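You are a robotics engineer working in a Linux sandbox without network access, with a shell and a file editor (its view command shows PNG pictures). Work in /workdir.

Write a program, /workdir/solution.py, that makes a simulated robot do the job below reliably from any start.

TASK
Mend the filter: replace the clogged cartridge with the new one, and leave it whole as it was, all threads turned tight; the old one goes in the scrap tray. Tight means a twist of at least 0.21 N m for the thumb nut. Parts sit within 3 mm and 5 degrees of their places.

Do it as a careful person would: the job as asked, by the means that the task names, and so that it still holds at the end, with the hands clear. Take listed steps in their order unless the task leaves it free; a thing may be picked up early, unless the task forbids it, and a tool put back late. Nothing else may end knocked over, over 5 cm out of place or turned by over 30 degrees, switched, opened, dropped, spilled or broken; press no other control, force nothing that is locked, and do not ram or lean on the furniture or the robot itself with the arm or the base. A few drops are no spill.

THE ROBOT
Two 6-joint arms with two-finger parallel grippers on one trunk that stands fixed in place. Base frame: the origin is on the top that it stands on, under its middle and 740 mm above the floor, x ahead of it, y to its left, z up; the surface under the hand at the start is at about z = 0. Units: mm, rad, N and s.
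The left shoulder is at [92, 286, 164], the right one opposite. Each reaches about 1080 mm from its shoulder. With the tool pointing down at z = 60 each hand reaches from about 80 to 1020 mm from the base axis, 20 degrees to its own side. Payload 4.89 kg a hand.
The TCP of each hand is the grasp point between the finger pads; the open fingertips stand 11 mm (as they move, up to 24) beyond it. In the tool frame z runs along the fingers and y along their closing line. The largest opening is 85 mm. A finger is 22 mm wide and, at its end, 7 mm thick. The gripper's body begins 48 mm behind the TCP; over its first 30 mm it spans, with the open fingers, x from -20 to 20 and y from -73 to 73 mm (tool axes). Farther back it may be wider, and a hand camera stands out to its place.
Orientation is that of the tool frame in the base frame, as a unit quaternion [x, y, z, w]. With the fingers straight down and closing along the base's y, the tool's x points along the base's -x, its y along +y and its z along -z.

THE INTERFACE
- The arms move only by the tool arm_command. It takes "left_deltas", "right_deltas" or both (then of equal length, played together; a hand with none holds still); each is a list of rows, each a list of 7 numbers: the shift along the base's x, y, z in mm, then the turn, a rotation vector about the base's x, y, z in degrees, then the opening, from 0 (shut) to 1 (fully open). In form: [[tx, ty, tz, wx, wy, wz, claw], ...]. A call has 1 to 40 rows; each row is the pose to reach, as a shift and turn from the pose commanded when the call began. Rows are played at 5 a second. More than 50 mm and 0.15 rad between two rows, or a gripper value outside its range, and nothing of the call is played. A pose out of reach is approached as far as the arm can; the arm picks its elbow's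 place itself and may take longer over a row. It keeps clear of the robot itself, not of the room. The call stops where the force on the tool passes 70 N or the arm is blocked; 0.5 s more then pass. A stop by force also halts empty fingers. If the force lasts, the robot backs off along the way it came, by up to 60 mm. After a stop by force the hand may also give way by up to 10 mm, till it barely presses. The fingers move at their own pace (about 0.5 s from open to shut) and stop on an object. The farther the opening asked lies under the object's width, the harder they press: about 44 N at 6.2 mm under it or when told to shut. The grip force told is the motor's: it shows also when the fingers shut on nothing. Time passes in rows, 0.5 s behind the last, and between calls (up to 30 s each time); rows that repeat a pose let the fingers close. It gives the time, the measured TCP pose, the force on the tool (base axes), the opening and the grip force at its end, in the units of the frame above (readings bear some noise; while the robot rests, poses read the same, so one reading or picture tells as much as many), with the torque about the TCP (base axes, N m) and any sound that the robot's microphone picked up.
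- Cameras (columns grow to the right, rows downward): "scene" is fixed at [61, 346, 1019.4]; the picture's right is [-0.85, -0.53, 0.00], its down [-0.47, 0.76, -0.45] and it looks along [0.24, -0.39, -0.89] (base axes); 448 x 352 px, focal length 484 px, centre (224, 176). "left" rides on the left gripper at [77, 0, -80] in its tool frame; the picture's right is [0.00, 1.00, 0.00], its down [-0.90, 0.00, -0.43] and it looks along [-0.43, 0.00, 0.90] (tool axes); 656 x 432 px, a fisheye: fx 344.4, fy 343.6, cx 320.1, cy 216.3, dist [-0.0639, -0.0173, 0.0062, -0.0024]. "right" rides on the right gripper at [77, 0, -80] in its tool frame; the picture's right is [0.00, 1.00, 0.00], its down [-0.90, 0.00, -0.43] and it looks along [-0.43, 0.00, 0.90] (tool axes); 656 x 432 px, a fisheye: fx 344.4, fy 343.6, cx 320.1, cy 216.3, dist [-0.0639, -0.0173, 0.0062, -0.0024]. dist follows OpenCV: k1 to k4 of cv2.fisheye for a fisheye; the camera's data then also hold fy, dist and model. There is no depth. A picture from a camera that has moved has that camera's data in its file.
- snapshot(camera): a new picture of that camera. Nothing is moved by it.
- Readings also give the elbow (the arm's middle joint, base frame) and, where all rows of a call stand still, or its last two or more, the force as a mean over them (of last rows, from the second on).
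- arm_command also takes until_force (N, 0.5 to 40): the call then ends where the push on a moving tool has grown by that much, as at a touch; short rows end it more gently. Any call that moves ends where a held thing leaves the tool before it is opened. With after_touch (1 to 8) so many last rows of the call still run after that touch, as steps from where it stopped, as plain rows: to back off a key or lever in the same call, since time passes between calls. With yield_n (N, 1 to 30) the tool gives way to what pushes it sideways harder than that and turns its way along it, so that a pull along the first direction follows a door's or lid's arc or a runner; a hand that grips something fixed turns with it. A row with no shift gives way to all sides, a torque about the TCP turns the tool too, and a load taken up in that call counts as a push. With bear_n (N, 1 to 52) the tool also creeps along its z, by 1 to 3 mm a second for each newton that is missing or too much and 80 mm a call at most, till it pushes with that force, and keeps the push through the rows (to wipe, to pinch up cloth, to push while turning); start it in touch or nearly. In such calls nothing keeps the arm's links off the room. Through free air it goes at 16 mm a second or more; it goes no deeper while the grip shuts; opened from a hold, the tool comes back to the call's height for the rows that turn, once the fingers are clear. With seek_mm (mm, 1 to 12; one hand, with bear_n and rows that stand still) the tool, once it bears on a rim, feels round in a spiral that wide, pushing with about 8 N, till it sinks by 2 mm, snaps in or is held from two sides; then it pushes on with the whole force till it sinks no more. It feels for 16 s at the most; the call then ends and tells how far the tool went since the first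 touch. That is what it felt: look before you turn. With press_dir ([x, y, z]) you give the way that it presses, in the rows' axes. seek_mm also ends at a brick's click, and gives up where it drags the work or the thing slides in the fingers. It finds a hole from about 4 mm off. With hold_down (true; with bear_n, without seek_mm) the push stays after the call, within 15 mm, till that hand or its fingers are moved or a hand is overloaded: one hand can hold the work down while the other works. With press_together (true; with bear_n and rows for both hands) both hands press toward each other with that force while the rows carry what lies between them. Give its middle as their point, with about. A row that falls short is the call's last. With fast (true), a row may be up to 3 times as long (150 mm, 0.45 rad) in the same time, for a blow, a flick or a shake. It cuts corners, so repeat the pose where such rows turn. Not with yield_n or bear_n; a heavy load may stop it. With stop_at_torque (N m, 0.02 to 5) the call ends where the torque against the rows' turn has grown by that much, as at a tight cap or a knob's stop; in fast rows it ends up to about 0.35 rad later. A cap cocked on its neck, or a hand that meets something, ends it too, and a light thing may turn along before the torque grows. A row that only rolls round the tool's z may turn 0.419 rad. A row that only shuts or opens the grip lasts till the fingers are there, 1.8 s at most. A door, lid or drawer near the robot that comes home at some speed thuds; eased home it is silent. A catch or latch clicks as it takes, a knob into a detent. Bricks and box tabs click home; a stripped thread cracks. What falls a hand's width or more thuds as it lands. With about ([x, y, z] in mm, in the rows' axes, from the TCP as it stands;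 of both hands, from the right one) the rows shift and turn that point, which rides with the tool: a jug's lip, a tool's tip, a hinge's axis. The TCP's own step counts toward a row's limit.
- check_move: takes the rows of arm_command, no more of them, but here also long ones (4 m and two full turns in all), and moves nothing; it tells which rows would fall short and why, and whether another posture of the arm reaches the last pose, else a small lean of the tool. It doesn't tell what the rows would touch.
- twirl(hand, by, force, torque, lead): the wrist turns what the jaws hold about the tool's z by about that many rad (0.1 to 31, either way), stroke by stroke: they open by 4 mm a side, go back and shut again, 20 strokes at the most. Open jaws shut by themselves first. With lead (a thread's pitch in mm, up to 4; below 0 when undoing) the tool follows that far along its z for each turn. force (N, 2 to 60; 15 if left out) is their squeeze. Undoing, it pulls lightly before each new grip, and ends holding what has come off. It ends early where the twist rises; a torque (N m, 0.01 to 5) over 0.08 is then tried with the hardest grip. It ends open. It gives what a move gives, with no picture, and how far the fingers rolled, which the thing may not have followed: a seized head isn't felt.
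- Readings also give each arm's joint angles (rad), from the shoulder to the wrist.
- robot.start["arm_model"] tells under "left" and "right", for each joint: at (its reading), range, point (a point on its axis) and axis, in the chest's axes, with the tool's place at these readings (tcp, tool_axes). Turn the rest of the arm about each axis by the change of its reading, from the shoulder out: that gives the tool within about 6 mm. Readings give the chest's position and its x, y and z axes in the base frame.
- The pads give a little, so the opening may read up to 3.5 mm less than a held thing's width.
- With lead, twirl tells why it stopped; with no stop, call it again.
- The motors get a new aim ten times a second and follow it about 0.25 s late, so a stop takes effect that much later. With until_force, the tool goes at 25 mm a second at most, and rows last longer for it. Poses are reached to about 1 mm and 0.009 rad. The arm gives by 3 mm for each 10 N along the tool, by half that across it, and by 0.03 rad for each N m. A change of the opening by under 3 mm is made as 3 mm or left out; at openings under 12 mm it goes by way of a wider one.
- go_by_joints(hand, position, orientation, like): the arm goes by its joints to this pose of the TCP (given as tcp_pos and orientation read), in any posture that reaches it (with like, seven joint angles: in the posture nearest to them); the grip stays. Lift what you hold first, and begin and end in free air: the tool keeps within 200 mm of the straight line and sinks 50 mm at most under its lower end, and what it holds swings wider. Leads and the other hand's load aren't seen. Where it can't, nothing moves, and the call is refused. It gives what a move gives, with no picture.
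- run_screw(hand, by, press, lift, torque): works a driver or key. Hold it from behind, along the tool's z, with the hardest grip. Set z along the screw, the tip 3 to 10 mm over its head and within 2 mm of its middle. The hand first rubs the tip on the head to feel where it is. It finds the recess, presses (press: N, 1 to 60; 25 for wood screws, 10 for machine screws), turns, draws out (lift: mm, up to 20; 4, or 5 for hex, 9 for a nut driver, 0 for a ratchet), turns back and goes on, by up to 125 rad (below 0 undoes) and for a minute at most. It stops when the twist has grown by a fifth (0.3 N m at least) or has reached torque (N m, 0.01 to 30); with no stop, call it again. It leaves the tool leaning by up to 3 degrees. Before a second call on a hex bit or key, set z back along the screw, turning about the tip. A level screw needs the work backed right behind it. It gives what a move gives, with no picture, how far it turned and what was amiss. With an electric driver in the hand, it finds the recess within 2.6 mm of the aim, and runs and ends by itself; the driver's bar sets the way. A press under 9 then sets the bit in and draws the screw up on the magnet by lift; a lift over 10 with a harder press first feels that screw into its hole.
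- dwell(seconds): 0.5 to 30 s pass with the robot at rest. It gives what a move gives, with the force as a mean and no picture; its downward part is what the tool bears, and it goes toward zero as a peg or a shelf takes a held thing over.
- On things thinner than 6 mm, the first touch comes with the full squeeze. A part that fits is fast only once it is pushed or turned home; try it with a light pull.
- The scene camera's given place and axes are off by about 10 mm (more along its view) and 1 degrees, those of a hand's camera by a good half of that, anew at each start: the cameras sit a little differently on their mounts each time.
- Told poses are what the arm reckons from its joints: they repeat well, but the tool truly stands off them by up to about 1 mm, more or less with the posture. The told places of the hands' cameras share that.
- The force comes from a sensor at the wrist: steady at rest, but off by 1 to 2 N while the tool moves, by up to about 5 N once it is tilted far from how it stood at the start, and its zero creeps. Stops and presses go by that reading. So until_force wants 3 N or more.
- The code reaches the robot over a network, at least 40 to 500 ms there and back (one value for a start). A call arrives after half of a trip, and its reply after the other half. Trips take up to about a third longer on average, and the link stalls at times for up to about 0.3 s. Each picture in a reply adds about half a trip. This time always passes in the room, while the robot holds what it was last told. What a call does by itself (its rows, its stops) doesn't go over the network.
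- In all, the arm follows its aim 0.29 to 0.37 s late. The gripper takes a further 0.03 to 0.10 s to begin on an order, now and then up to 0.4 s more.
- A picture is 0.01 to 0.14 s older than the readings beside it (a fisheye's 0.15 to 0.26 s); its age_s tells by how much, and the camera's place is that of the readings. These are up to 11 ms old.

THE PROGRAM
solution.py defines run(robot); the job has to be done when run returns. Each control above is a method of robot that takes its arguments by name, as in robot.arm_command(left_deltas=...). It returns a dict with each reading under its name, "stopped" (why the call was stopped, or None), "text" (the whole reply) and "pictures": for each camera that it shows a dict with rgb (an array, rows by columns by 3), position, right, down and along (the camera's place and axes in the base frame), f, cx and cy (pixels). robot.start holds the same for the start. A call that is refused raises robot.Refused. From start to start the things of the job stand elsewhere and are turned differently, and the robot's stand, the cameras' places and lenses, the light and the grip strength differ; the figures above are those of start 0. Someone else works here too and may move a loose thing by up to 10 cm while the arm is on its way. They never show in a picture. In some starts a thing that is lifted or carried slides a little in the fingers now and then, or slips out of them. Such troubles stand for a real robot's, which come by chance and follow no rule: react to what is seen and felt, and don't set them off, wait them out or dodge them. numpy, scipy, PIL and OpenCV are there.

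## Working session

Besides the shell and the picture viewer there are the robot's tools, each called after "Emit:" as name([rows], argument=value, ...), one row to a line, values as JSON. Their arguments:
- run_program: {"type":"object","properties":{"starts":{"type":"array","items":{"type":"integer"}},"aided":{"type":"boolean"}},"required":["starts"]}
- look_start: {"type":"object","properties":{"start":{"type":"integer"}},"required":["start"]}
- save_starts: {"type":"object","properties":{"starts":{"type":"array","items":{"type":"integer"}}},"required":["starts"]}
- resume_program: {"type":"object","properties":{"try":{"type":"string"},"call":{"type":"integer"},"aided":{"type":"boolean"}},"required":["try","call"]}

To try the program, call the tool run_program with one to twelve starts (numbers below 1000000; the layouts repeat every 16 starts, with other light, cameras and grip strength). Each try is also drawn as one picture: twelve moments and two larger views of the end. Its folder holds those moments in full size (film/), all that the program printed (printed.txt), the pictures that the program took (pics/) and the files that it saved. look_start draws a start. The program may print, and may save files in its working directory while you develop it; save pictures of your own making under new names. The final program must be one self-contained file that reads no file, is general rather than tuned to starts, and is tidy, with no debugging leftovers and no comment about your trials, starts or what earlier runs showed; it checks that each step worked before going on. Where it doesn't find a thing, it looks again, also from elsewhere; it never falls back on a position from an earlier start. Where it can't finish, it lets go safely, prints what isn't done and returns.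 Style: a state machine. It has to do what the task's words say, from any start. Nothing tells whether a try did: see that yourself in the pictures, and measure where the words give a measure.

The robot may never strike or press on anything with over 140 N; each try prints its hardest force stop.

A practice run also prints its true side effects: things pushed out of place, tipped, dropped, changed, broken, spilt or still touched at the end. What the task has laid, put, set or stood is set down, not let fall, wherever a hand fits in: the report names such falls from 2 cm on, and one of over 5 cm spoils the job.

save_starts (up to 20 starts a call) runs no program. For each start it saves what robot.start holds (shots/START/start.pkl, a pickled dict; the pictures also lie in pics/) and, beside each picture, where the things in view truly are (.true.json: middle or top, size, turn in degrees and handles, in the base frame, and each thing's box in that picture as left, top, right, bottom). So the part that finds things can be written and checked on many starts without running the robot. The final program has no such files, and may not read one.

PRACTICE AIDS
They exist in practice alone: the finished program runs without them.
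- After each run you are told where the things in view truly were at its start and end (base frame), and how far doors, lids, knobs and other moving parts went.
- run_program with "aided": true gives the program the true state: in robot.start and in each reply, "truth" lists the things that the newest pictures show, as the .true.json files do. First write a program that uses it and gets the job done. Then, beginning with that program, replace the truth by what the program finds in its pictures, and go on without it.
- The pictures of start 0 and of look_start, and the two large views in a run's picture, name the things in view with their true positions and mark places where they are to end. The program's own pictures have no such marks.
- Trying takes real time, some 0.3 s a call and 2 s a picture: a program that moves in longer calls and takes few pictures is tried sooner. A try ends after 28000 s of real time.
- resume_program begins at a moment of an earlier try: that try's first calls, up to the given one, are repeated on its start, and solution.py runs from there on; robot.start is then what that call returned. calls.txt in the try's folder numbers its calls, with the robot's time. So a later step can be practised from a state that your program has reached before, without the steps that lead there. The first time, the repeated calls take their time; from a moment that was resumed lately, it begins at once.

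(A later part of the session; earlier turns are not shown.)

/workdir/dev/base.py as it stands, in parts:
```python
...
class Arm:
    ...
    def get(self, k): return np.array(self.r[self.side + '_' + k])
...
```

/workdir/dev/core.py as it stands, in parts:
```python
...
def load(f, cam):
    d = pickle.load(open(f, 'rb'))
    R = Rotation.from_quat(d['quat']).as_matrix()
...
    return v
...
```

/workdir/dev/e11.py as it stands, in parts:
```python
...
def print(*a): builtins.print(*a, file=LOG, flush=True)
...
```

```bash
cd /workdir && cat dev/core.py dev/t12.py dev/t9.py dev/t10.py; ls runs runs/013_start6 | head -120
```

```text
import glob, sys, pickle
_src = ''.join(open(f).read() for f in sorted(glob.glob('/workdir/src/[a-z]_*.py')))
exec(compile(_src, 'core_src', 'exec'), globals())
import time
np.set_printoptions(suppress=True, linewidth=200)
STARTS = [f'012_start{s}' for s in range(1, 7)] + [f'013_start{s}' for s in range(6, 16)]
def ffiles(s, pat=''): return sorted(glob.glob(f'/workdir/runs/{s}/shot*{pat}*.pkl'))
def load(f, cam):
    d = pickle.load(open(f, 'rb'))
    R = Rotation.from_quat(d['quat']).as_matrix()
    v = View(cam, d['pic'], np.array(d['pos']), d['opening'])
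    v.truth = d['truth']; v.name = '/'.join(f.split('/')[-2:]); v.pos = np.array(d['pos']); v.tag = d['tag']; v.opening = d['opening']
    return v
def tr(v, name, near=None):
    t = [t for t in v.truth if name in t['name'] and 'centre' in t]
    if near is not None: t.sort(key=lambda t: np.linalg.norm(np.array(t['centre']) - near))
    return t[0] if t else None
def draw(v, shape=None, p=None, R=None, scale=2, crop=True, mask=False, pad=15):
    im = np.ascontiguousarray(v.picture['rgb'][:, :, ::-1]).copy()
    if mask: im[v.open < .5] = im[v.open < .5] // 2 + np.array([0, 60, 0], np.uint8)
    im = cv2.resize(im, None, fx=scale, fy=scale, interpolation=cv2.INTER_CUBIC)
    if shape is not None:
        P, T = shape.edges((v.eye() - p) @ R)
        uv = (v.project(p + P @ R.T) + .5) * scale - .5
        for u in uv: cv2.circle(im, (int(round(u[0])), int(round(u[1]))), 1 if scale > 2 else 0, (0, 255, 0), -1)
        if crop:
            lo = np.maximum(uv.min(0) - pad * scale, 0).astype(int); hi = (uv.max(0) + pad * scale).astype(int)
            if im[lo[1]:hi[1], lo[0]:hi[0]].size: im = im[lo[1]:hi[1], lo[0]:hi[0]]
    return np.ascontiguousarray(im[::-1, ::-1])
def sheet(out, ims, cols, size=None):
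    if size: ims = [cv2.resize(i, None, fx=min(size[0] / i.shape[1], size[1] / i.shape[0]), fy=min(size[0] / i.shape[1], size[1] / i.shape[0]), interpolation=cv2.INTER_AREA) for i in ims]
    h = max(i.shape[0] for i in ims); w = max(i.shape[1] for i in ims)
    ims = [np.pad(i, ((0, h - i.shape[0]), (0, w - i.shape[1]), (0, 0))) for i in ims]
    while len(ims) % cols: ims.append(np.zeros_like(ims[0]))
    cv2.imwrite(out, np.vstack([np.hstack(ims[i:i + cols]) for i in range(0, len(ims), cols)]))
NAMES = {'nut': NUT, 'yoke': YOKE, 'bell': BELL, 'screen': SCREEN, 'cap': CAP, 'new cart': NEW, 'clogged': CLOGGED, 'tray': TRAY}

def camera(s):
    st = pickle.load(open(f'/workdir/shots/{int(s.split("start")[1])}/start.pkl', 'rb'))
    return Camera(st['pictures']['left'], np.array(st['left_tcp_pos']), Rotation.from_quat(st['left_orientation']).as_matrix())
from core import *
M = {}; ims = []
for s in STARTS:
    cam = camera(s); sv = [load(f, cam) for f in ffiles(s, 'survey')]; cv = [load(f, cam) for f in ffiles(s, 'calib')][-4:]
    t = time.time()
    seen = [spot_filter(v, np.array([320, 100, 0.]), 400) for v in sv]
    x = max(filter(None, seen), key=lambda s: s.quality)
    y = gauge_filter([v for v, k in zip(sv, seen) if k], cv, x); cam.mount = y.mount
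    t1 = time.time() - t
    T = Table()
    for v in sv + cv: T.carve(v)
    print(s, round(t1, 1), round(time.time() - t - t1, 1), [k and round(k.quality, 2) for k in seen], x.place.round(1), '|', y.place[:2].round(2), round(heading(y.axes), 2), round(y.quality, 2), y.mount.round(1))
    M[s] = (y.mount, y.place, y.axes)
    pts = [y.place + FRAME.cloud @ y.axes.T]
    for name in ('new cart', 'tray'):
        k = NAMES[name]; z = max((q for v in sv for q in search(v, k, np.array([320, 50, 0.]), 400)), key=lambda q: q.quality * q.tinted); pts.append(z.place + k.shape.cloud @ z.axes.T)
        e = apart(z.place, [tr(u, name) for u in sv if tr(u, name)][0]['centre'])
        if e > 5: print('   WRONG', name, e)
    for p in pts: T.explain(p)
    im = cv2.applyColorMap((T.ground / 270 * 255).astype(np.uint8), cv2.COLORMAP_JET); im[T.ground == 0] = 255; im[T.stamp(np.vstack(pts)) > 0] = (90, 90, 90)
    im = cv2.resize(im[::-1, ::-1], None, fx=1.6, fy=1.6, interpolation=cv2.INTER_NEAREST); cv2.putText(im, s, (3, 14), 0, .5, (255, 255, 255), 1); ims.append(im)
pickle.dump(M, open('mounts.pkl', 'wb'))
sheet('/workdir/pics/v.png', ims, 4)
from core import *
import sys
M = pickle.load(open('mounts.pkl', 'rb')); res = []
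for s in STARTS[int(sys.argv[1])::2]:
    cam = camera(s); cam.mount = M[s][0][:6]
    for f in ffiles(s):
        if not any(k in f for k in ('survey', 'left', 'lost', 'done', '003_')): continue
        v = load(f, cam)
        for name, k in NAMES.items():
            if name == 'tray' and not any(k in f for k in ('survey', 'left_clog', '003_', 'done')): continue
            c = np.array([*(v.eye()[:2] + v.told[:2, 2] * 100), 0.]); rad = min(300, v.eye()[2] * .8)
            T = [t for t in v.truth if name in t['name'] and 'centre' in t and t['foot_top_z'][0] < 5 and t['tilt'] < 3]
            seen = search(v, k, c, rad); hit = set()
            for x in seen:
                d = [apart(x.place, t['centre']) for t in T]
                ok = len(d) and min(d) < (12 if name == 'tray' else 6)
                if ok: hit.add(int(np.argmin(d)))
                res.append((name, 'T' if ok else 'F', x.quality, x.tinted, min(d) if d else 999, v.name, x.place.round()))
            for i, t in enumerate(T):
                p = np.array([*t['centre'][:2], 0]); P = p + k.shape.cloud[::7] @ spin(z=t['yaw'] + (90 if name == 'yoke' else 0)).T
                if i not in hit and abs(p - c).max() < rad - 5 and sample(v.open, v.project(P)).mean() > .95: res.append((name, 'M', 0, 0, 0, v.name, p))
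pickle.dump(res, open(f'res{sys.argv[1]}.pkl', 'wb'))
from core import *
M = pickle.load(open('mounts.pkl', 'rb')); res = {}; ims = []
for s in STARTS[7:]:
    cam = camera(s); cam.mount = M[s][0][:6]; off = M[s][1] - [*tr(load(ffiles(s, 'calib')[0], cam), 'bell')['centre'][:2], 0]
    for f in ffiles(s):
        if not any(k in f for k in ('hover', 'left', 'held', 'gripped')): continue
        v = load(f, cam); what, name = v.tag.split('_'); k = NAMES[name]; t = tr(v, name, v.tcp)
        if t['tilt'] > 1: continue
        R = spin(z=heading(v.axes) + (0 if k.round else 90))
        if what in ('held', 'gripped'):
            p = v.tcp - k.grip * UP
            x = fit([v], k, p, R, (3, .5, 3, 0, 2, 0) if k.round else (.5, 3, 3, 2, 0, .5))
            e = (x.place - p) @ R; tilt = np.degrees((R.T @ x.axes)[0, 2])
            te = (np.array(t['centre']) - UP * t['size'][2] / 2 - p) @ R
            res.setdefault((name, 'hand'), []).append((*e, tilt, *(e - te), x.quality, x.tinted))
            if what == 'gripped': base = (e, tilt, x)
            elif name != 'nut' or int(v.name.split('shot')[1][:3]) > 12: res.setdefault((name, 'diff'), []).append((*(e - base[0]), tilt - base[1], 0, 0, 0, x.quality, x.tinted))
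            if x.quality < .36 and len(ims) < 8: ims.append(draw(v, k.shape, x.place, x.axes, 3))
        else:
            z = t['foot_top_z'][0]; p = np.array([*t['centre'][:2], z]) + off
            x = fit([v], k, p + [2, -2, 0], R, (6, 6, 0, 0, 0, 0 if k.round else 3))
            y = fit([v], k, x.place, x.axes, (3, 3, 4, 3, 3, 0 if k.round else 3), reaches=(4, 3, 2, 2))
            res.setdefault((name, 'table' if z < 10 else 'seat'), []).append((*((x.place - p) @ R), 0, y.place[2] - z, np.degrees(np.arccos(y.axes[2, 2])), 0, x.quality, x.tinted))
for key, r in sorted(res.items()):
    r = np.array(r); print(f'{key[0]:8} {key[1]:5} {len(r):3}', 'med', np.median(r[:, :7], 0).round(1), 'sd', r[:, :7].std(0).round(1), 'q', np.percentile(r[:, 7], [0, 50]).round(2), 'tint', np.percentile(r[:, 8], [0, 50]).round(2))
if ims: sheet('/workdir/pics/v.png', ims, 4, (400, 500))
runs:
002_start1
003_start0
004_start0
005_start0
006_start0
007_start0
008_start0
009_start0
010_start0
011_start11
012_start1
012_start2
012_start3
012_start4
012_start5
012_start6
013_start10
013_start11
013_start12
013_start13
013_start14
013_start15
013_start6
013_start7
013_start8
013_start9

runs/013_start6:
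calls.txt
film
film.png
log.txt
pics
printed.txt
shot000_survey.pkl
shot001_survey.pkl
shot002_survey.pkl
shot003_calib.pkl
shot004_calib.pkl
shot005_calib.pkl
shot006_calib.pkl
shot007_lost.pkl
shot008_lost.pkl
solution.py
```

```bash
cd /workdir && python3 - <<'E'
import pickle,json,glob
for s in range(16):
    t=json.load(open(glob.glob(f'shots/{s}/pics/*scene*.true.json')[0]))
    if s==0: print(t)
    th=t if isinstance(t,list) else t.get('things',t)
    print(s,[(x['name'][:14],[round(v) for v in x.get('centre',x.get('top'))[:2]],x.get('yaw')) for x in th if not any(k in x['name'] for k in('nut','yoke','screen','cap','clogged'))])
E
```

```text
{'time_s': 0.0, 'things': [{'name': 'new cartridge', 'centre': [206.0, 170.0, 40.0], 'size': [52.0, 52.0, 80.0], 'yaw': -67.0, 'tilt': 0, 'foot_top_z': [0.0, 80.0], 'box': [197, 279, 224, 314]}, {'name': 'blue filter bell', 'centre': [310.0, 95.0, 98.0], 'size': [78.0, 78.0, 148.0], 'yaw': -90.0, 'tilt': 0, 'foot_top_z': [24.0, 172.0], 'box': [166, 204, 207, 261]}, {'name': 'yellow yoke', 'centre': [310.0, 95.0, 179.0], 'size': [152.0, 24.0, 12.0], 'yaw': -90.0, 'tilt': 0, 'foot_top_z': [173.0, 185.0], 'box': [156, 186, 212, 253]}, {'name': 'thumb nut', 'centre': [310.0, 157.0, 191.0], 'size': [28.0, 28.0, 13.0], 'yaw': -90.0, 'tilt': 0, 'foot_top_z': [184.0, 197.0], 'box': [157, 232, 173, 249]}, {'name': 'thumb nut', 'centre': [310.0, 33.0, 191.0], 'size': [28.0, 28.0, 13.0], 'yaw': -90.0, 'tilt': 0, 'foot_top_z': [184.0, 197.0], 'box': [195, 180, 210, 196]}, {'name': 'scrap tray', 'top': [238.0, -102.0, 4.0], 'size': [120.0, 100.0], 'yaw': -79.0}, {'name': 'filter leaflet', 'centre': [621.0, 53.0, 133.0], 'size': [420.0, 193.0, 265.0], 'yaw': -90.0, 'tilt': 0, 'foot_top_z': [0.0, 265.0], 'box': [0, 20, 174, 259]}]}
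0 [('new cartridge', [206, 170], -67.0), ('blue filter be', [310, 95], -90.0), ('scrap tray', [238, -102], -79.0), ('filter leaflet', [621, 53], -90.0)]
1 [('new cartridge', [266, -130], -146.0), ('blue filter be', [310, 95], -90.0), ('scrap tray', [394, -230], -83.0), ('filter leaflet', [634, 76], -89.0), ('scrap tray', [394, -230], -83.0), ('green bottle', [335, -370], -87.0)]
2 [('new cartridge', [169, -31], 118.0), ('blue filter be', [310, 95], -90.0), ('scrap tray', [369, -100], -108.0), ('filter leaflet', [562, 9], -89.0), ('green bottle', [335, -370], -87.0), ('scrap tray', [369, -100], -108.0)]
3 [('new cartridge', [223, -113], 161.0), ('blue filter be', [310, 95], -90.0), ('scrap tray', [352, -100], 6.0), ('filter leaflet', [617, -12], -85.0), ('scrap tray', [352, -100], 6.0)]
4 [('new cartridge', [240, -146], 129.0), ('blue filter be', [310, 95], -90.0), ('scrap tray', [418, -125], -100.0), ('filter leaflet', [594, 199], -100.0), ('scrap tray', [418, -125], -100.0)]
5 [('new cartridge', [187, 52], -84.0), ('blue filter be', [310, 95], -90.0), ('scrap tray', [286, -71], -95.0), ('filter leaflet', [538, 202], -104.0)]
6 [('new cartridge', [426, -29], -171.0), ('blue filter be', [310, 95], -90.0), ('scrap tray', [343, -162], -54.0), ('filter leaflet', [606, 172], -93.0), ('scrap tray', [343, -162], -54.0)]
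7 [('new cartridge', [202, -41], 13.0), ('blue filter be', [310, 95], -90.0), ('scrap tray', [347, -148], -94.0), ('filter leaflet', [549, -71], -89.0), ('scrap tray', [347, -148], -94.0), ('green bottle', [335, -370], -87.0)]
8 [('new cartridge', [252, -48], -117.0), ('blue filter be', [310, 95], -90.0), ('scrap tray', [389, -220], -98.0), ('filter leaflet', [561, 119], -100.0), ('scrap tray', [389, -220], -98.0), ('green bottle', [335, -370], -87.0)]
9 [('new cartridge', [296, -117], -44.0), ('blue filter be', [310, 95], -90.0), ('scrap tray', [440, -222], -92.0), ('filter leaflet', [548, 157], -93.0), ('scrap tray', [440, -222], -92.0)]
10 [('new cartridge', [266, -73], 44.0), ('blue filter be', [310, 95], -90.0), ('scrap tray', [398, -223], -62.0), ('filter leaflet', [593, 0], -89.0), ('scrap tray', [398, -223], -62.0)]
11 [('new cartridge', [206, 249], -80.0), ('blue filter be', [310, 95], -90.0), ('scrap tray', [331, -115], -77.0), ('filter leaflet', [604, 167], -98.0)]
12 [('new cartridge', [122, 5], -131.0), ('blue filter be', [310, 95], -90.0), ('scrap tray', [330, -140], -165.0), ('filter leaflet', [548, -34], -83.0), ('scrap tray', [330, -140], -165.0)]
13 [('new cartridge', [248, -81], 156.0), ('blue filter be', [310, 95], -90.0), ('scrap tray', [372, -180], -109.0), ('filter leaflet', [587, -17], -83.0), ('scrap tray', [372, -180], -109.0), ('green bottle', [335, -370], -87.0)]
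14 [('new cartridge', [177, 188], 142.0), ('blue filter be', [310, 145], -90.0), ('scrap tray', [384, -22], -84.0), ('green bottle', [335, -320], -87.0), ('red bottle', [330, -410], -84.0), ('filter leaflet', [595, 111], -92.0)]
15 [('new cartridge', [393, -16], -45.0), ('blue filter be', [310, 145], -90.0), ('scrap tray', [244, -86], -135.0), ('filter leaflet', [584, 240], -80.0), ('green bottle', [335, -320], -87.0), ('red bottle', [330, -410], -84.0)]
```

View /workdir/start0/pics/000_scene.png

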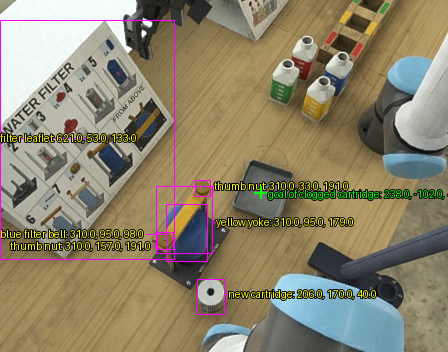

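View /workdir/runs/013_start12/film.png

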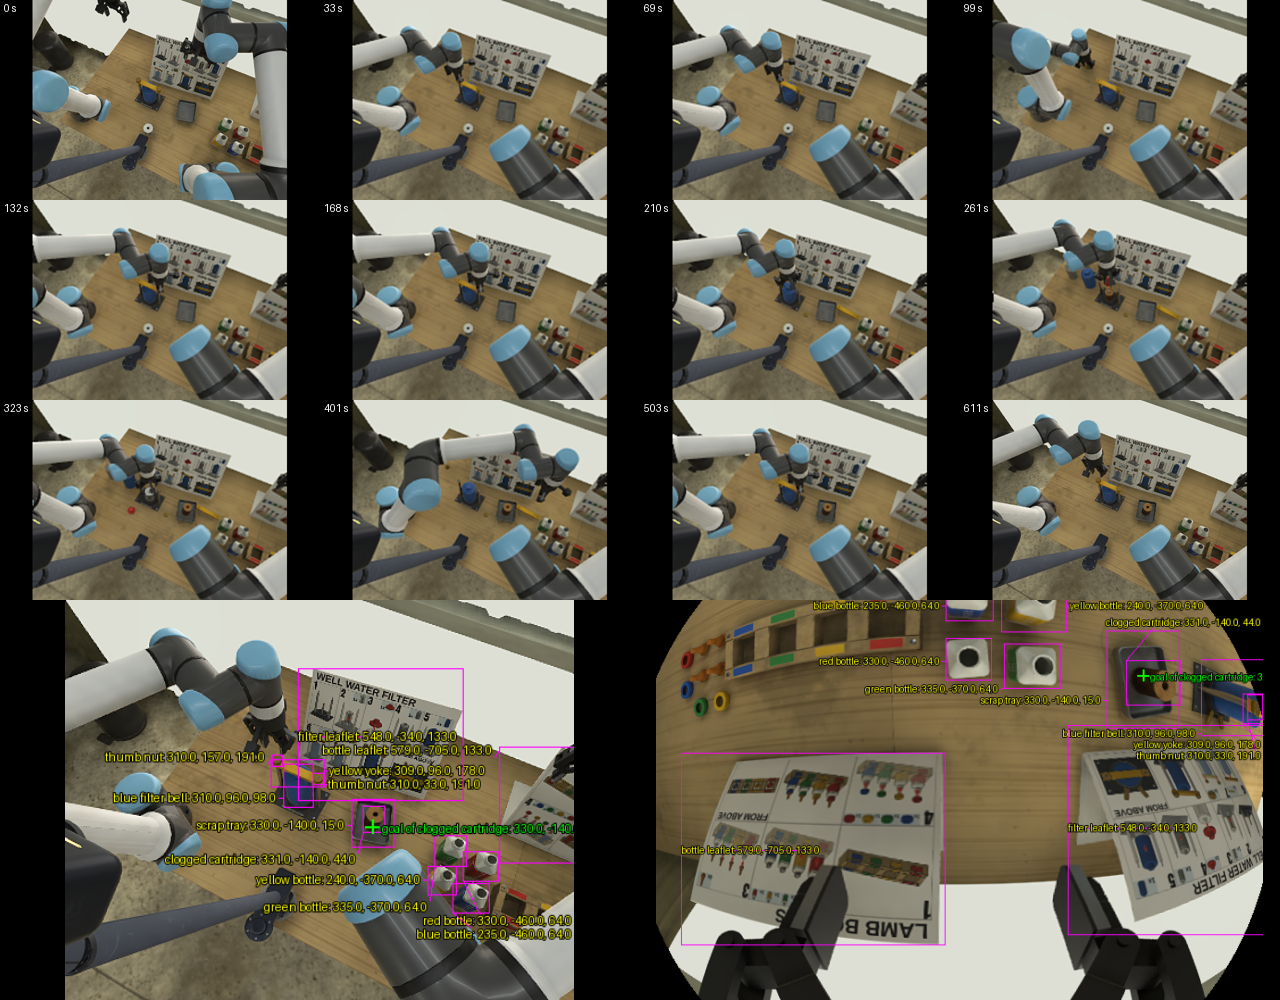

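View /workdir/pics/v.png

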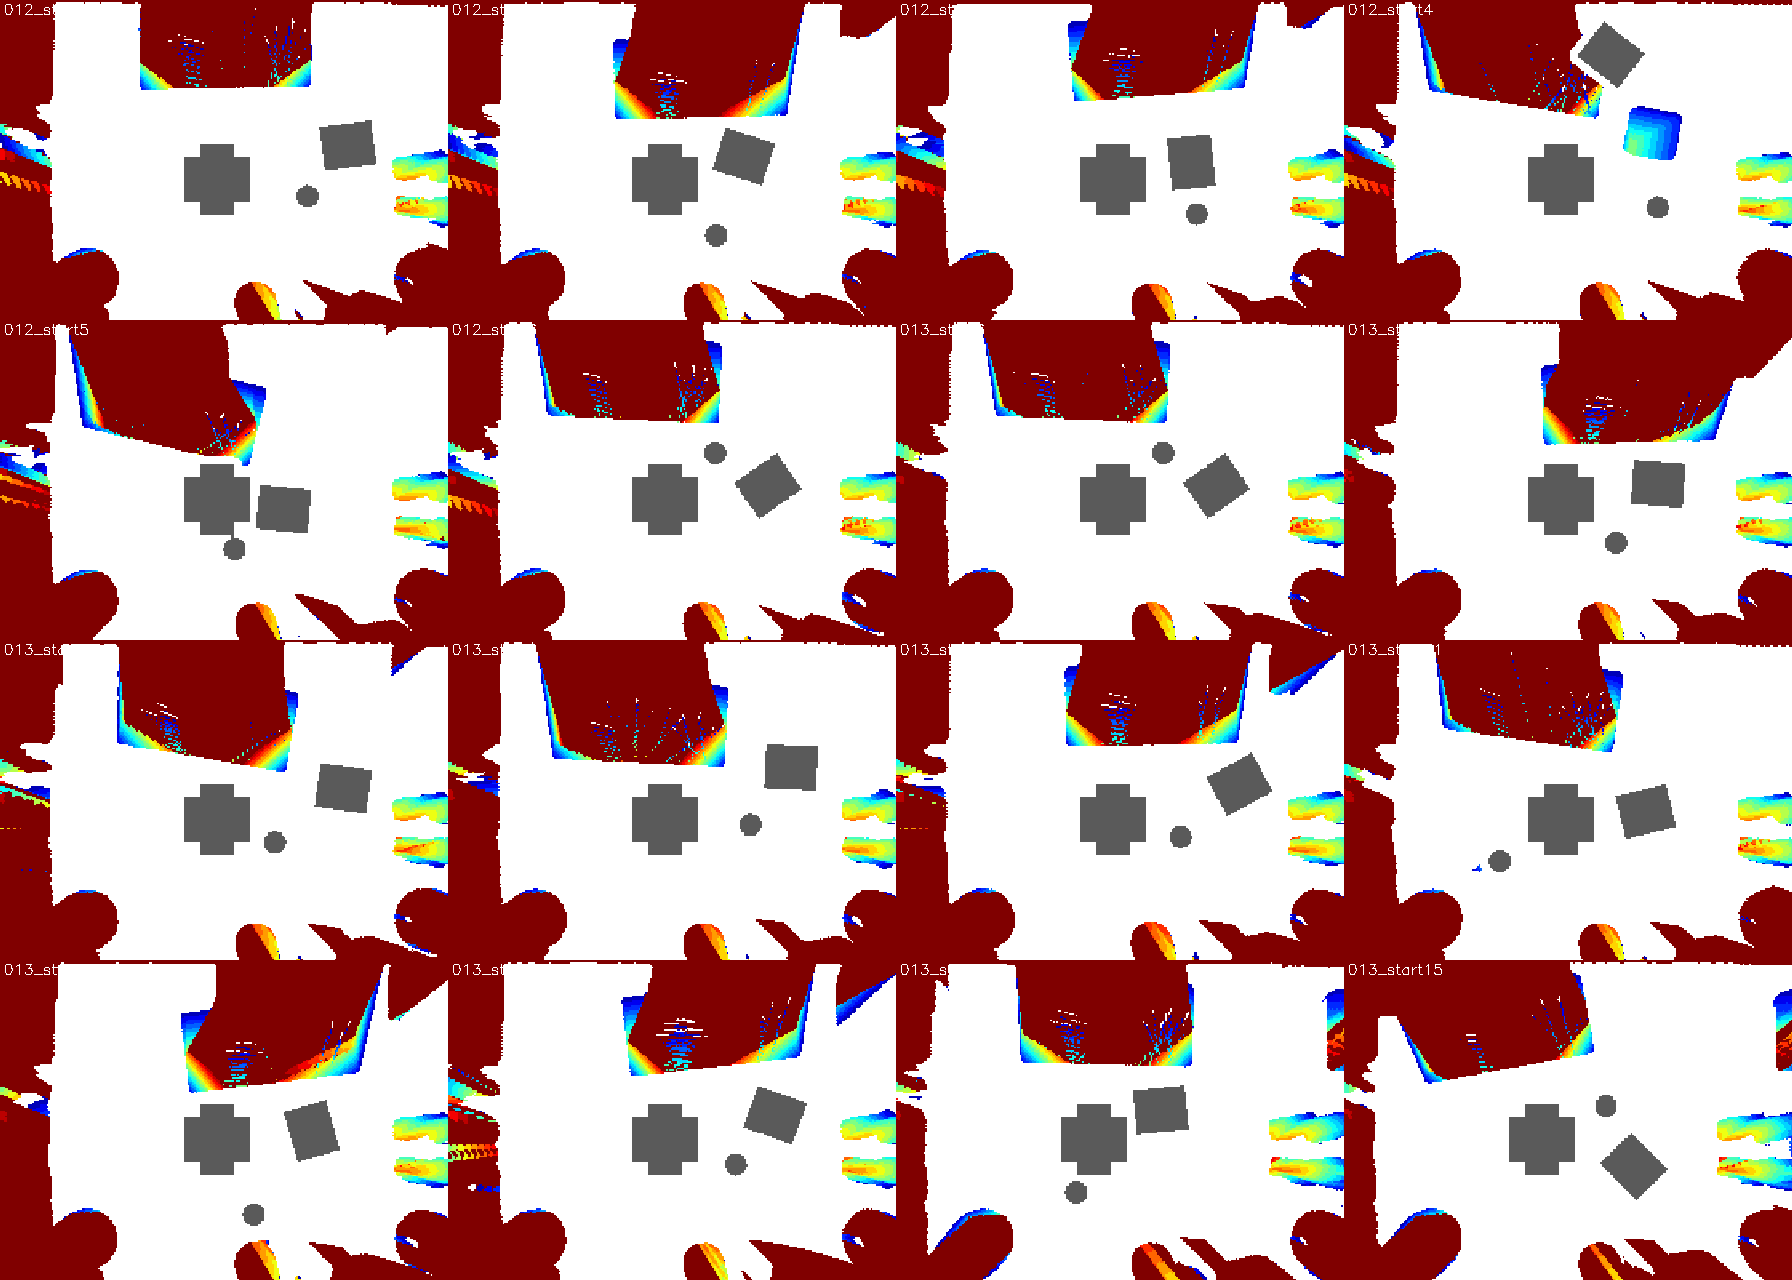

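```bash
cd /workdir && python3 - <<'E'
import pickle,pprint
s=pickle.load(open('shots/0/start.pkl','rb'))
print(s.keys())
pprint.pprint(s['arm_model']['left'],width=200)
print(s['pictures']['left'].keys())
E
cat runs/013_start12/log.txt | cut -c1-230 | sed -n 1,140p | grep -v stroke | head -120
```

```text
dict_keys(['stopped', 'text', 't', 'left_tcp_pos', 'left_orientation', 'left_contact_force', 'left_moment', 'left_opening', 'left_grasp_force', 'left_joint angles', 'left_elbow', 'right_tcp_pos', 'right_orientation', 'right_contact_force', 'right_moment', 'right_opening', 'right_grasp_force', 'right_joint angles', 'right_elbow', 'chest position', 'chest axes', 'pictures', 'arm_model'])
{'at': [-0.23632, -0.185, 0.0, 1.71077, 1.52664, 1.57184, -0.23492],
 'axis': [[0.0, 0.0, -1.0], [-0.2341, 0.9722, 0.0], [0.0, 0.0, 0.0], [-0.2341, 0.9722, 0.0], [0.2341, -0.9722, 0.0], [0.9722, 0.2341, 0.001], [-0.0007, -0.0012, 1.0]],
 'point': [[60.0, 420.0, 0.0], [92.3, 285.8, 0.0], [92.3, 285.8, 0.0], [-14.4, 394.9, 417.8], [366.3, 486.6, 435.5], [396.1, 363.1, 435.5], [493.4, 386.6, 335.6]],
 'range': [[-2.96706, 2.96706], [-1.65806, 1.95477], [0.0, 0.0], [0.03491, 2.86234], [-1.15192, 4.76475], [-2.96706, 2.96706], [-3.05433, 3.05433]],
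 'slides': [False, False, False, False, False, False, False],
 'tcp': [493.5, 386.8, 193.5],
 'tool_axes': [[-1.0, -0.0013, -0.0007], [-0.0013, 1.0, 0.0012], [0.0007, 0.0012, -1.0]]}
dict_keys(['position', 'right', 'down', 'along', 'f', 'cx', 'cy', 'fy', 'dist', 'model', 'age_s', 'rgb'])
bell [350. 260.] 51.0
screen [350. 390.] 45.0
cap [190. 160.] 46.178344238091
yoke [ 380. -260.] 23.886684285712462
n0 [450. 340.] 42.56814934033156
n1 [260. -40.] 45.772425112188564
REL nut lift t 88.5 tcp [309.8 157.  231.2] rel [0.2, 0.0, -19.2] tilt 0 yaw 62.0 open 27.2 43.7 
REL nut lift t 89.5 tcp [309.7 157.1 249.9] rel [0.3, -0.1, -18.9] tilt 0 yaw 62.0 open 27.2 43.5 
REL nut carry t 93.9 tcp [449.9 340.  249.5] rel [0.1, 0.0, -19.5] tilt 0 yaw -79.0 open 27.2 43.4 
REL nut lower t 95.9 tcp [449.3 340.1  40.4] rel [-0.3, -0.1, -19.4] tilt 0 yaw -78.0 open 27.2 43.6 
REL nut touch t 97.8 tcp [449.8 340.5  25.7] rel [0.2, -0.5, -18.7] tilt 0 yaw -78.0 open 27.2 43.4 TOUCH 
REL nut left t 100.8 tcp [449.4 339.7  95.3] rel [0.6, 0.3, -88.3] tilt 0 yaw -78.0 open 46.4 0.0 
REL nut lift t 169.2 tcp [310.1  32.8 231.1] rel [-0.1, 0.2, -19.1] tilt 0 yaw 59.0 open 27.5 44.0 
REL nut lift t 170.2 tcp [309.7  33.2 249.4] rel [0.3, -0.2, -19.4] tilt 0 yaw 59.0 open 27.5 43.6 
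REL nut carry t 174.1 tcp [259.8 -40.  250.4] rel [0.2, 0.0, -19.4] tilt 0 yaw -65.0 open 27.5 43.8 
REL nut lower t 176.1 tcp [260.1 -39.9  40.4] rel [-0.1, -0.1, -19.4] tilt 0 yaw -66.0 open 27.5 44.0 
REL nut touch t 178.0 tcp [259.8 -39.8  25.7] rel [0.2, -0.2, -18.7] tilt 0 yaw -66.0 open 27.5 44.1 TOUCH 
REL nut left t 180.9 tcp [259.8 -40.1  96. ] rel [0.2, 0.1, -89.0] tilt 0 yaw -66.0 open 45.5 0.0 
REL yoke down t 190.1 tcp [310.1  95.3 197.7] rel [-0.1, -0.3, -18.7] tilt 0 yaw -90.0 open 45.5 0.2 
REL yoke grip t 191.7 tcp [310.1  95.2 197.9] rel [-0.1, -0.2, -18.9] tilt 0 yaw -90.0 open 23.9 43.8 
REL yoke lift t 193.3 tcp [309.9  95.4 227.8] rel [0.1, -0.4, -18.8] tilt 0 yaw -90.0 open 23.9 44.3 
REL yoke lift t 194.2 tcp [310.  95. 250.] rel [0.0, 0.0, -19.0] tilt 0 yaw -90.0 open 23.9 44.2 
REL yoke carry t 196.8 tcp [ 379.6 -259.7  249.5] rel [0.4, -0.3, -19.5] tilt 0 yaw -90.0 open 23.9 43.7 
REL yoke lower t 198.8 tcp [ 380.2 -259.4   42.1] rel [-0.2, -0.6, -19.1] tilt 10 yaw -90.0 open 23.9 44.1 
REL yoke touch t 200.3 tcp [ 380.6 -260.4   40.2] rel [0.4, 0.4, -19.2] tilt 12 yaw -90.0 open 23.9 43.6 TOUCH 
REL yoke left t 203.3 tcp [ 379.4 -260.4   94.3] rel [1.6, 0.4, -73.3] tilt 12 yaw -90.0 open 46.1 0.0 
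REL bell down t 211.8 tcp [310.2  95.1 177.6] rel [-0.2, -0.1, -79.6] tilt 0 yaw -90.0 open 54.0 0.0 
REL bell grip t 213.4 tcp [310.   95.2 177.9] rel [0.0, -0.2, -79.9] tilt 0 yaw -90.0 open 32.0 43.7 
REL bell lift t 215.0 tcp [309.8  95.5 208.1] rel [0.2, -0.5, -80.1] tilt 0 yaw -90.0 open 32.0 43.8 
REL bell lift t 217.1 tcp [309.6  95.  365.4] rel [0.4, 0.0, -80.4] tilt 0 yaw -90.0 open 32.0 42.8 
REL bell carry t 219.1 tcp [349.9 259.8 365. ] rel [0.1, 0.2, -80.0] tilt 0 yaw -135.0 open 32.0 43.3 
REL bell lower t 221.2 tcp [349.3 260.  168.8] rel [-0.3, 0.0, -79.8] tilt 0 yaw -135.0 open 32.0 43.4 
REL bell touch t 223.1 tcp [349.7 260.1 154.2] rel [0.3, -0.1, -80.2] tilt 0 yaw -135.0 open 32.0 42.9 TOUCH 
REL bell left t 226.2 tcp [349.6 260.  224.2] rel [-0.6, 1.0, -150.2] tilt 0 yaw -135.0 open 54.0 0.0 
REL screen down t 233.9 tcp [309.9  95.2 158.2] rel [0.1, -0.2, -72.2] tilt 0 yaw -90.0 open 41.9 0.1 
REL screen grip t 235.5 tcp [309.8  95.2 158.2] rel [0.2, -0.2, -72.2] tilt 0 yaw -90.0 open 18.0 44.1 
REL screen lift t 237.1 tcp [309.5  95.3 187.7] rel [0.5, -0.3, -72.7] tilt 0 yaw -90.0 open 18.0 43.8 
REL screen lift t 239.2 tcp [309.6  95.1 344.8] rel [0.4, 0.9, -72.8] tilt 0 yaw -90.0 open 18.0 43.1 
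REL screen carry t 241.4 tcp [349.7 389.9 345. ] rel [-0.7, 0.1, -72.0] tilt 0 yaw -135.0 open 18.0 43.6 
REL screen lower t 243.4 tcp [349.4 389.6 148.8] rel [-0.4, -0.6, -72.8] tilt 0 yaw -135.0 open 18.0 43.8 
REL screen touch t 245.3 tcp [350.6 389.9 134.2] rel [-0.6, 0.1, -72.2] tilt 0 yaw -135.0 open 18.0 43.7 TOUCH 
REL screen left t 248.2 tcp [350.  389.7 203.7] rel [0.0, 0.3, -141.7] tilt 0 yaw -135.0 open 41.6 0.2 
REL cap down t 256.4 tcp [310.1  94.9 136.3] rel [-0.1, 0.1, -21.3] tilt 0 yaw -90.0 open 44.8 0.0 
REL cap grip t 258.0 tcp [310.1  95.  136.6] rel [-0.1, 0.0, -21.6] tilt 0 yaw -90.0 open 22.0 44.1 
REL cap lift t 259.6 tcp [309.6  95.3 165.7] rel [0.4, -0.3, -21.7] tilt 0 yaw -90.0 open 22.0 43.9 
REL cap lift t 261.2 tcp [309.4  95.  249.5] rel [-0.4, 0.0, -22.5] tilt 0 yaw -90.0 open 22.0 43.2 
REL cap carry t 263.2 tcp [189.9 160.2 249.5] rel [0.1, -0.2, -22.5] tilt 0 yaw -135.0 open 22.0 44.3 
REL cap lower t 265.1 tcp [190.4 160.3  47.3] rel [-0.4, 0.7, -22.3] tilt 0 yaw -135.0 open 22.0 44.0 
REL cap touch t 267.0 tcp [189.9 160.2  32.6] rel [0.1, 0.8, -21.6] tilt 0 yaw -135.0 open 22.0 43.8 TOUCH 
REL cap left t 270.0 tcp [190.  160.3 102.2] rel [0.0, 0.7, -91.2] tilt 0 yaw -135.0 open 44.5 0.0 
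REL clogged down t 278.3 tcp [309.5  94.9 102.1] rel [0.5, 0.1, -38.1] tilt 0 yaw -90.0 open 72.4 0.0 
REL clogged grip t 279.9 tcp [309.5  94.9 102.4] rel [0.5, 0.1, -38.4] tilt 0 yaw -90.0 open 50.0 43.5 
REL clogged lift t 281.5 tcp [310.   95.3 132. ] rel [0.0, 0.7, -38.0] tilt 0 yaw -90.0 open 50.0 43.3 
REL clogged lift t 283.7 tcp [309.4  95.2 289.8] rel [0.6, 0.8, -37.8] tilt 0 yaw -90.0 open 50.0 43.3 
TRAY {'name': 'scrap tray', 'top': [330.0, -140.0, 4.0], 'size': [120.0, 100.0], 'yaw': -165.0} {'name': 'scrap tray', 'top': [330.0, -140.0, 4.0], 'size': [120.0, 100.0], 'yaw': -165.0}
REL clogged carry t 287.1 tcp [ 329.9 -139.9  289.8] rel [0.1, -0.1, -38.8] tilt 0 yaw -135.0 open 50.0 44.3 
REL clogged lower t 289.0 tcp [ 330.2 -139.6   96.8] rel [-0.2, 0.6, -38.8] tilt 0 yaw -135.0 open 50.0 44.2 
REL clogged touch t 290.9 tcp [ 330.2 -140.    82.4] rel [0.8, 0.0, -38.4] tilt 0 yaw -135.0 open 50.0 43.8 TOUCH 
REL clogged left t 293.9 tcp [ 330.1 -139.9  152. ] rel [0.9, -0.1, -108.0] tilt 0 yaw -135.0 open 72.4 0.0 
REL new cart down t 303.2 tcp [121.5   4.7  78.4] rel [0.5, 0.3, -38.4] tilt 0 yaw -131.0 open 72.4 0.0 
REL new cart grip t 304.8 tcp [122.1   5.   78.4] rel [-0.1, 0.0, -38.4] tilt 0 yaw -132.0 open 50.8 43.2 
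REL new cart lift t 306.4 tcp [122.1   5.2 108.1] rel [-0.1, -0.2, -38.1] tilt 0 yaw -132.0 open 50.8 43.4 
REL new cart lift t 308.7 tcp [121.9   5.2 290.7] rel [0.1, -0.2, -38.7] tilt 0 yaw -132.0 open 50.8 43.8 
REL new cart carry t 313.0 tcp [310.3  94.9 290.2] rel [0.7, 0.1, -38.2] tilt 0 yaw 3.0 open 50.8 43.5 
REL new cart lower t 314.4 tcp [309.3  95.3 201.9] rel [0.7, 0.7, -37.9] tilt 0 yaw 3.0 open 50.8 43.8 
REL new cart touch t 319.8 tcp [310.7  94.9 102.3] rel [0.3, 0.1, -38.3] tilt 0 yaw 3.0 open 50.8 43.6 TOUCH 
REL new cart left t 322.7 tcp [310.1  94.9 172.2] rel [0.9, 0.1, -108.2] tilt 0 yaw 3.0 open 72.7 0.1 
REL cap down t 331.0 tcp [190.1 160.5  32.6] rel [-0.1, 0.5, -21.6] tilt 0 yaw -135.0 open 43.6 0.1 
REL cap grip t 332.6 tcp [190.1 160.3  32. ] rel [-0.1, -0.3, -21.0] tilt 0 yaw -135.0 open 22.0 44.0 
REL cap lift t 334.2 tcp [189.6 160.1  61.8] rel [-0.6, 0.9, -21.8] tilt 0 yaw -135.0 open 22.0 43.5 
REL cap lift t 336.6 tcp [189.7 159.9 250.2] rel [0.3, 0.1, -21.2] tilt 0 yaw -135.0 open 22.0 43.7 
REL cap carry t 338.5 tcp [310.1  95.2 249.4] rel [-0.1, -0.2, -21.4] tilt 0 yaw -90.0 open 22.0 44.3 
REL cap lower t 340.1 tcp [309.9  95.6 156.3] rel [0.1, 0.4, -21.3] tilt 0 yaw -90.0 open 22.0 44.1 
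REL cap touch t 342.3 tcp [310.5  94.9 135.9] rel [-0.5, 0.1, -20.9] tilt 0 yaw -90.0 open 22.0 43.5 TOUCH 
REL cap left t 345.2 tcp [310.1  95.3 205.6] rel [-0.1, -0.3, -90.6] tilt 0 yaw -90.0 open 44.5 0.1 
REL screen down t 353.2 tcp [350.  390.  133.9] rel [0.0, 0.0, -71.9] tilt 0 yaw -135.0 open 41.6 0.1 
REL screen grip t 354.9 tcp [349.9 390.  134. ] rel [0.1, 0.0, -72.0] tilt 0 yaw -135.0 open 18.0 44.0 
REL screen lift t 356.5 tcp [349.3 390.  164.3] rel [-0.3, 0.0, -72.3] tilt 0 yaw -135.0 open 18.0 43.6 
REL screen lift t 358.9 tcp [349.6 389.9 345.1] rel [0.4, 0.1, -73.1] tilt 0 yaw -135.0 open 18.0 43.7 
REL screen carry t 361.1 tcp [309.9  94.6 345.3] rel [0.1, 0.4, -72.3] tilt 0 yaw -90.0 open 18.0 44.0 
REL screen lower t 362.4 tcp [310.1  95.2 268. ] rel [-0.1, 0.8, -73.0] tilt 0 yaw -90.0 open 18.0 43.8 
REL screen touch t 368.2 tcp [310.7  94.9 158.4] rel [-0.7, 0.1, -72.4] tilt 0 yaw -90.0 open 18.0 43.6 TOUCH 
REL screen left t 371.2 tcp [310.2  95.1 227.6] rel [-0.2, 0.9, -141.6] tilt 0 yaw -90.0 open 41.6 0.1 
REL bell down t 378.7 tcp [350.  259.8 154. ] rel [-1.0, 1.2, -80.0] tilt 0 yaw -135.0 open 53.6 0.0 
REL bell grip t 380.3 tcp [350.1 259.8 154.2] rel [-0.1, 0.2, -80.2] tilt 0 yaw -135.0 open 32.0 44.1 
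REL bell lift t 381.9 tcp [349.6 259.8 184. ] rel [-0.6, 0.2, -80.0] tilt 0 yaw -135.0 open 32.0 44.2 
REL bell lift t 384.3 tcp [349.7 260.1 364.6] rel [-0.7, -0.1, -80.6] tilt 0 yaw -135.0 open 32.0 43.8 
REL bell carry t 386.3 tcp [309.6  95.  364.8] rel [-0.6, 0.0, -79.8] tilt 0 yaw -90.0 open 32.0 43.9 
REL bell lower t 387.7 tcp [310.1  94.9 310.5] rel [-0.1, 0.1, -80.5] tilt 0 yaw -90.0 open 32.0 43.7 
REL bell touch t 394.4 tcp [309.8  95.1 178.5] rel [0.2, -0.1, -80.5] tilt 0 yaw -90.0 open 32.0 43.6 TOUCH 
REL bell left t 397.4 tcp [309.9  95.2 248.2] rel [0.1, 0.8, -150.2] tilt 0 yaw -90.0 open 54.0 0.0 
REL yoke down t 406.1 tcp [ 379.7 -259.8   24.8] rel [1.3, -0.2, -3.8] tilt 12 yaw -90.0 open 46.1 0.1 
REL yoke grip t 407.8 tcp [ 379.7 -259.8   25.1] rel [0.3, -0.2, -4.1] tilt 11 yaw -90.0 open 23.6 44.0 
REL yoke lift t 409.4 tcp [ 379.7 -260.1   54.9] rel [0.3, 0.1, -3.9] tilt 11 yaw -90.0 open 23.6 44.1 
REL yoke lift t 411.8 tcp [ 379.6 -259.3  249.9] rel [0.4, -0.7, -3.9] tilt 12 yaw -90.0 open 23.6 43.5 
REL yoke carry t 414.4 tcp [309.2  95.5 250. ] rel [-0.2, -0.5, -4.0] tilt 11 yaw -90.0 open 23.6 43.8 
REL yoke lower t 415.6 tcp [309.9  94.7 232.9] rel [0.1, -0.7, -3.9] tilt 11 yaw -90.0 open 23.6 44.2 
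REL yoke touch t 418.4 tcp [309.7  94.2 196.3] rel [0.3, -0.2, -4.3] tilt 11 yaw -90.0 open 23.6 44.1 TOUCH 
REL yoke left t 421.3 tcp [309.9  95.3 268.4] rel [-0.9, 0.7, -89.4] tilt 0 yaw -90.0 open 46.8 0.0 
REL nut down t 430.4 tcp [260.1 -39.9  25.4] rel [-0.1, -0.1, -18.4] tilt 0 yaw -66.0 open 46.4 0.0 
REL nut grip t 432.0 tcp [260.1 -39.9  25.6] rel [-0.1, -0.1, -18.6] tilt 0 yaw -66.0 open 27.5 43.4 
REL nut lift t 433.6 tcp [260.  -39.7  55. ] rel [0.0, 0.7, -19.0] tilt 0 yaw -66.0 open 27.5 42.7 
REL nut lift t 436.0 tcp [259.3 -39.3 250. ] rel [-0.3, 0.3, -19.0] tilt 0 yaw -66.0 open 27.5 43.4 
REL nut carry t 437.2 tcp [310.   33.2 250.3] rel [0.0, -0.2, -19.3] tilt 0 yaw -66.0 open 27.5 43.7 
REL nut lower t 438.5 tcp [309.8  33.1 234.3] rel [-0.8, -0.1, -19.3] tilt 0 yaw -66.0 open 27.5 44.0 
REL nut touch t 440.7 tcp [310.3  32.8 216.2] rel [-0.3, 0.2, -19.2] tilt 0 yaw -66.0 open 27.5 43.5 TOUCH 
screw t 450.6 cmd [310.   33.  214.3] -205 err [ 0.1 -0.3  0.7] [0. 0. 0.] F [0.3 1.5 3.5] M [-0.13  0.04  0.06] open 27.2 gf 43.9 
REL nut screw t 450.6 tcp [310.1  32.7 215. ] rel [-0.1, 0.3, -19.0] tilt 0 yaw -36.0 open 27.2 43.9 
screw t 459.7 cmd [310.   33.  214.4] -205 err [ 0.2 -0.3 -0.2] [-0.  -0.1  0. ] F [0.7 1.  0.3] M [-0.18  0.05  0.05] open 27.2 gf 44.1 
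REL nut screw t 459.7 tcp [310.2  32.7 214.2] rel [-0.2, 0.3, -19.2] tilt 0 yaw -7.0 open 27.2 44.1 
screw t 469.1 cmd [310.   33.  213.4] -205 err [ 0.1 -0.3  0.2] [ 0.1 -0.   0. ] F [0.6 0.8 0.4] M [-0.13  0.05  0.04] open 27.2 gf 43.9 
REL nut screw t 469.1 tcp [310.1  32.7 213.7] rel [-0.1, 0.3, -19.7] tilt 0 yaw 23.0 open 27.2 43.9 
screw t 478.4 cmd [310.   33.  212.5] -205 err [ 0.3 -0.1 -0.1] [ 0.1  0.1 -0.1] F [0.4 0.5 0.7] M [-0.09  0.02  0.05] open 27.2 gf 44.3 
REL nut screw t 478.4 tcp [310.3  32.9 212.4] rel [-0.3, 0.1, -19.4] tilt 0 yaw 53.0 open 27.2 44.3 
screw t 487.8 cmd [310.   33.  211.6] -205 err [ 0.2 -0.1  0.4] [-0.1 -0.1  0.3] F [1.2 0.7 0.3] M [-0.05  0.07  0.04] open 27.2 gf 43.7 
REL nut screw t 487.8 tcp [310.2  32.9 212. ] rel [-0.2, 0.1, -20.0] tilt 0 yaw 82.0 open 27.2 43.7 
screw t 497.1 cmd [310.   33.  210.7] -205 err [ 0.1 -0.3  0.1] [0.  0.  0.2] F [0.7 0.7 0.1] M [-0.05  0.05  0.05] open 27.2 gf 43.8 
REL nut screw t 497.1 tcp [310.1  32.7 210.8] rel [-0.1, 0.3, -19.8] tilt 0 yaw 112.0 open 27.2 43.8 
screw t 505.4 cmd [310.   32.9 210.1] -70 err [0. 0. 0.] [0. 0. 0.] F [0.5 1.1 0.7] M [-0.15 -0.01 -0.46] open 28.1 gf 43.6 stopped in row 11 (left hand): the torque grew by the amount asked; the commanded pose is now the measured
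REL nut screw t 505.4 tcp [310.   32.9 210.1] rel [0.0, 0.1, -19.1] tilt 0 yaw -96.0 open 28.1 43.6 stopped in row 11 (left hand): the torque grew by the amount asked; the commanded pose is now the measured one
```

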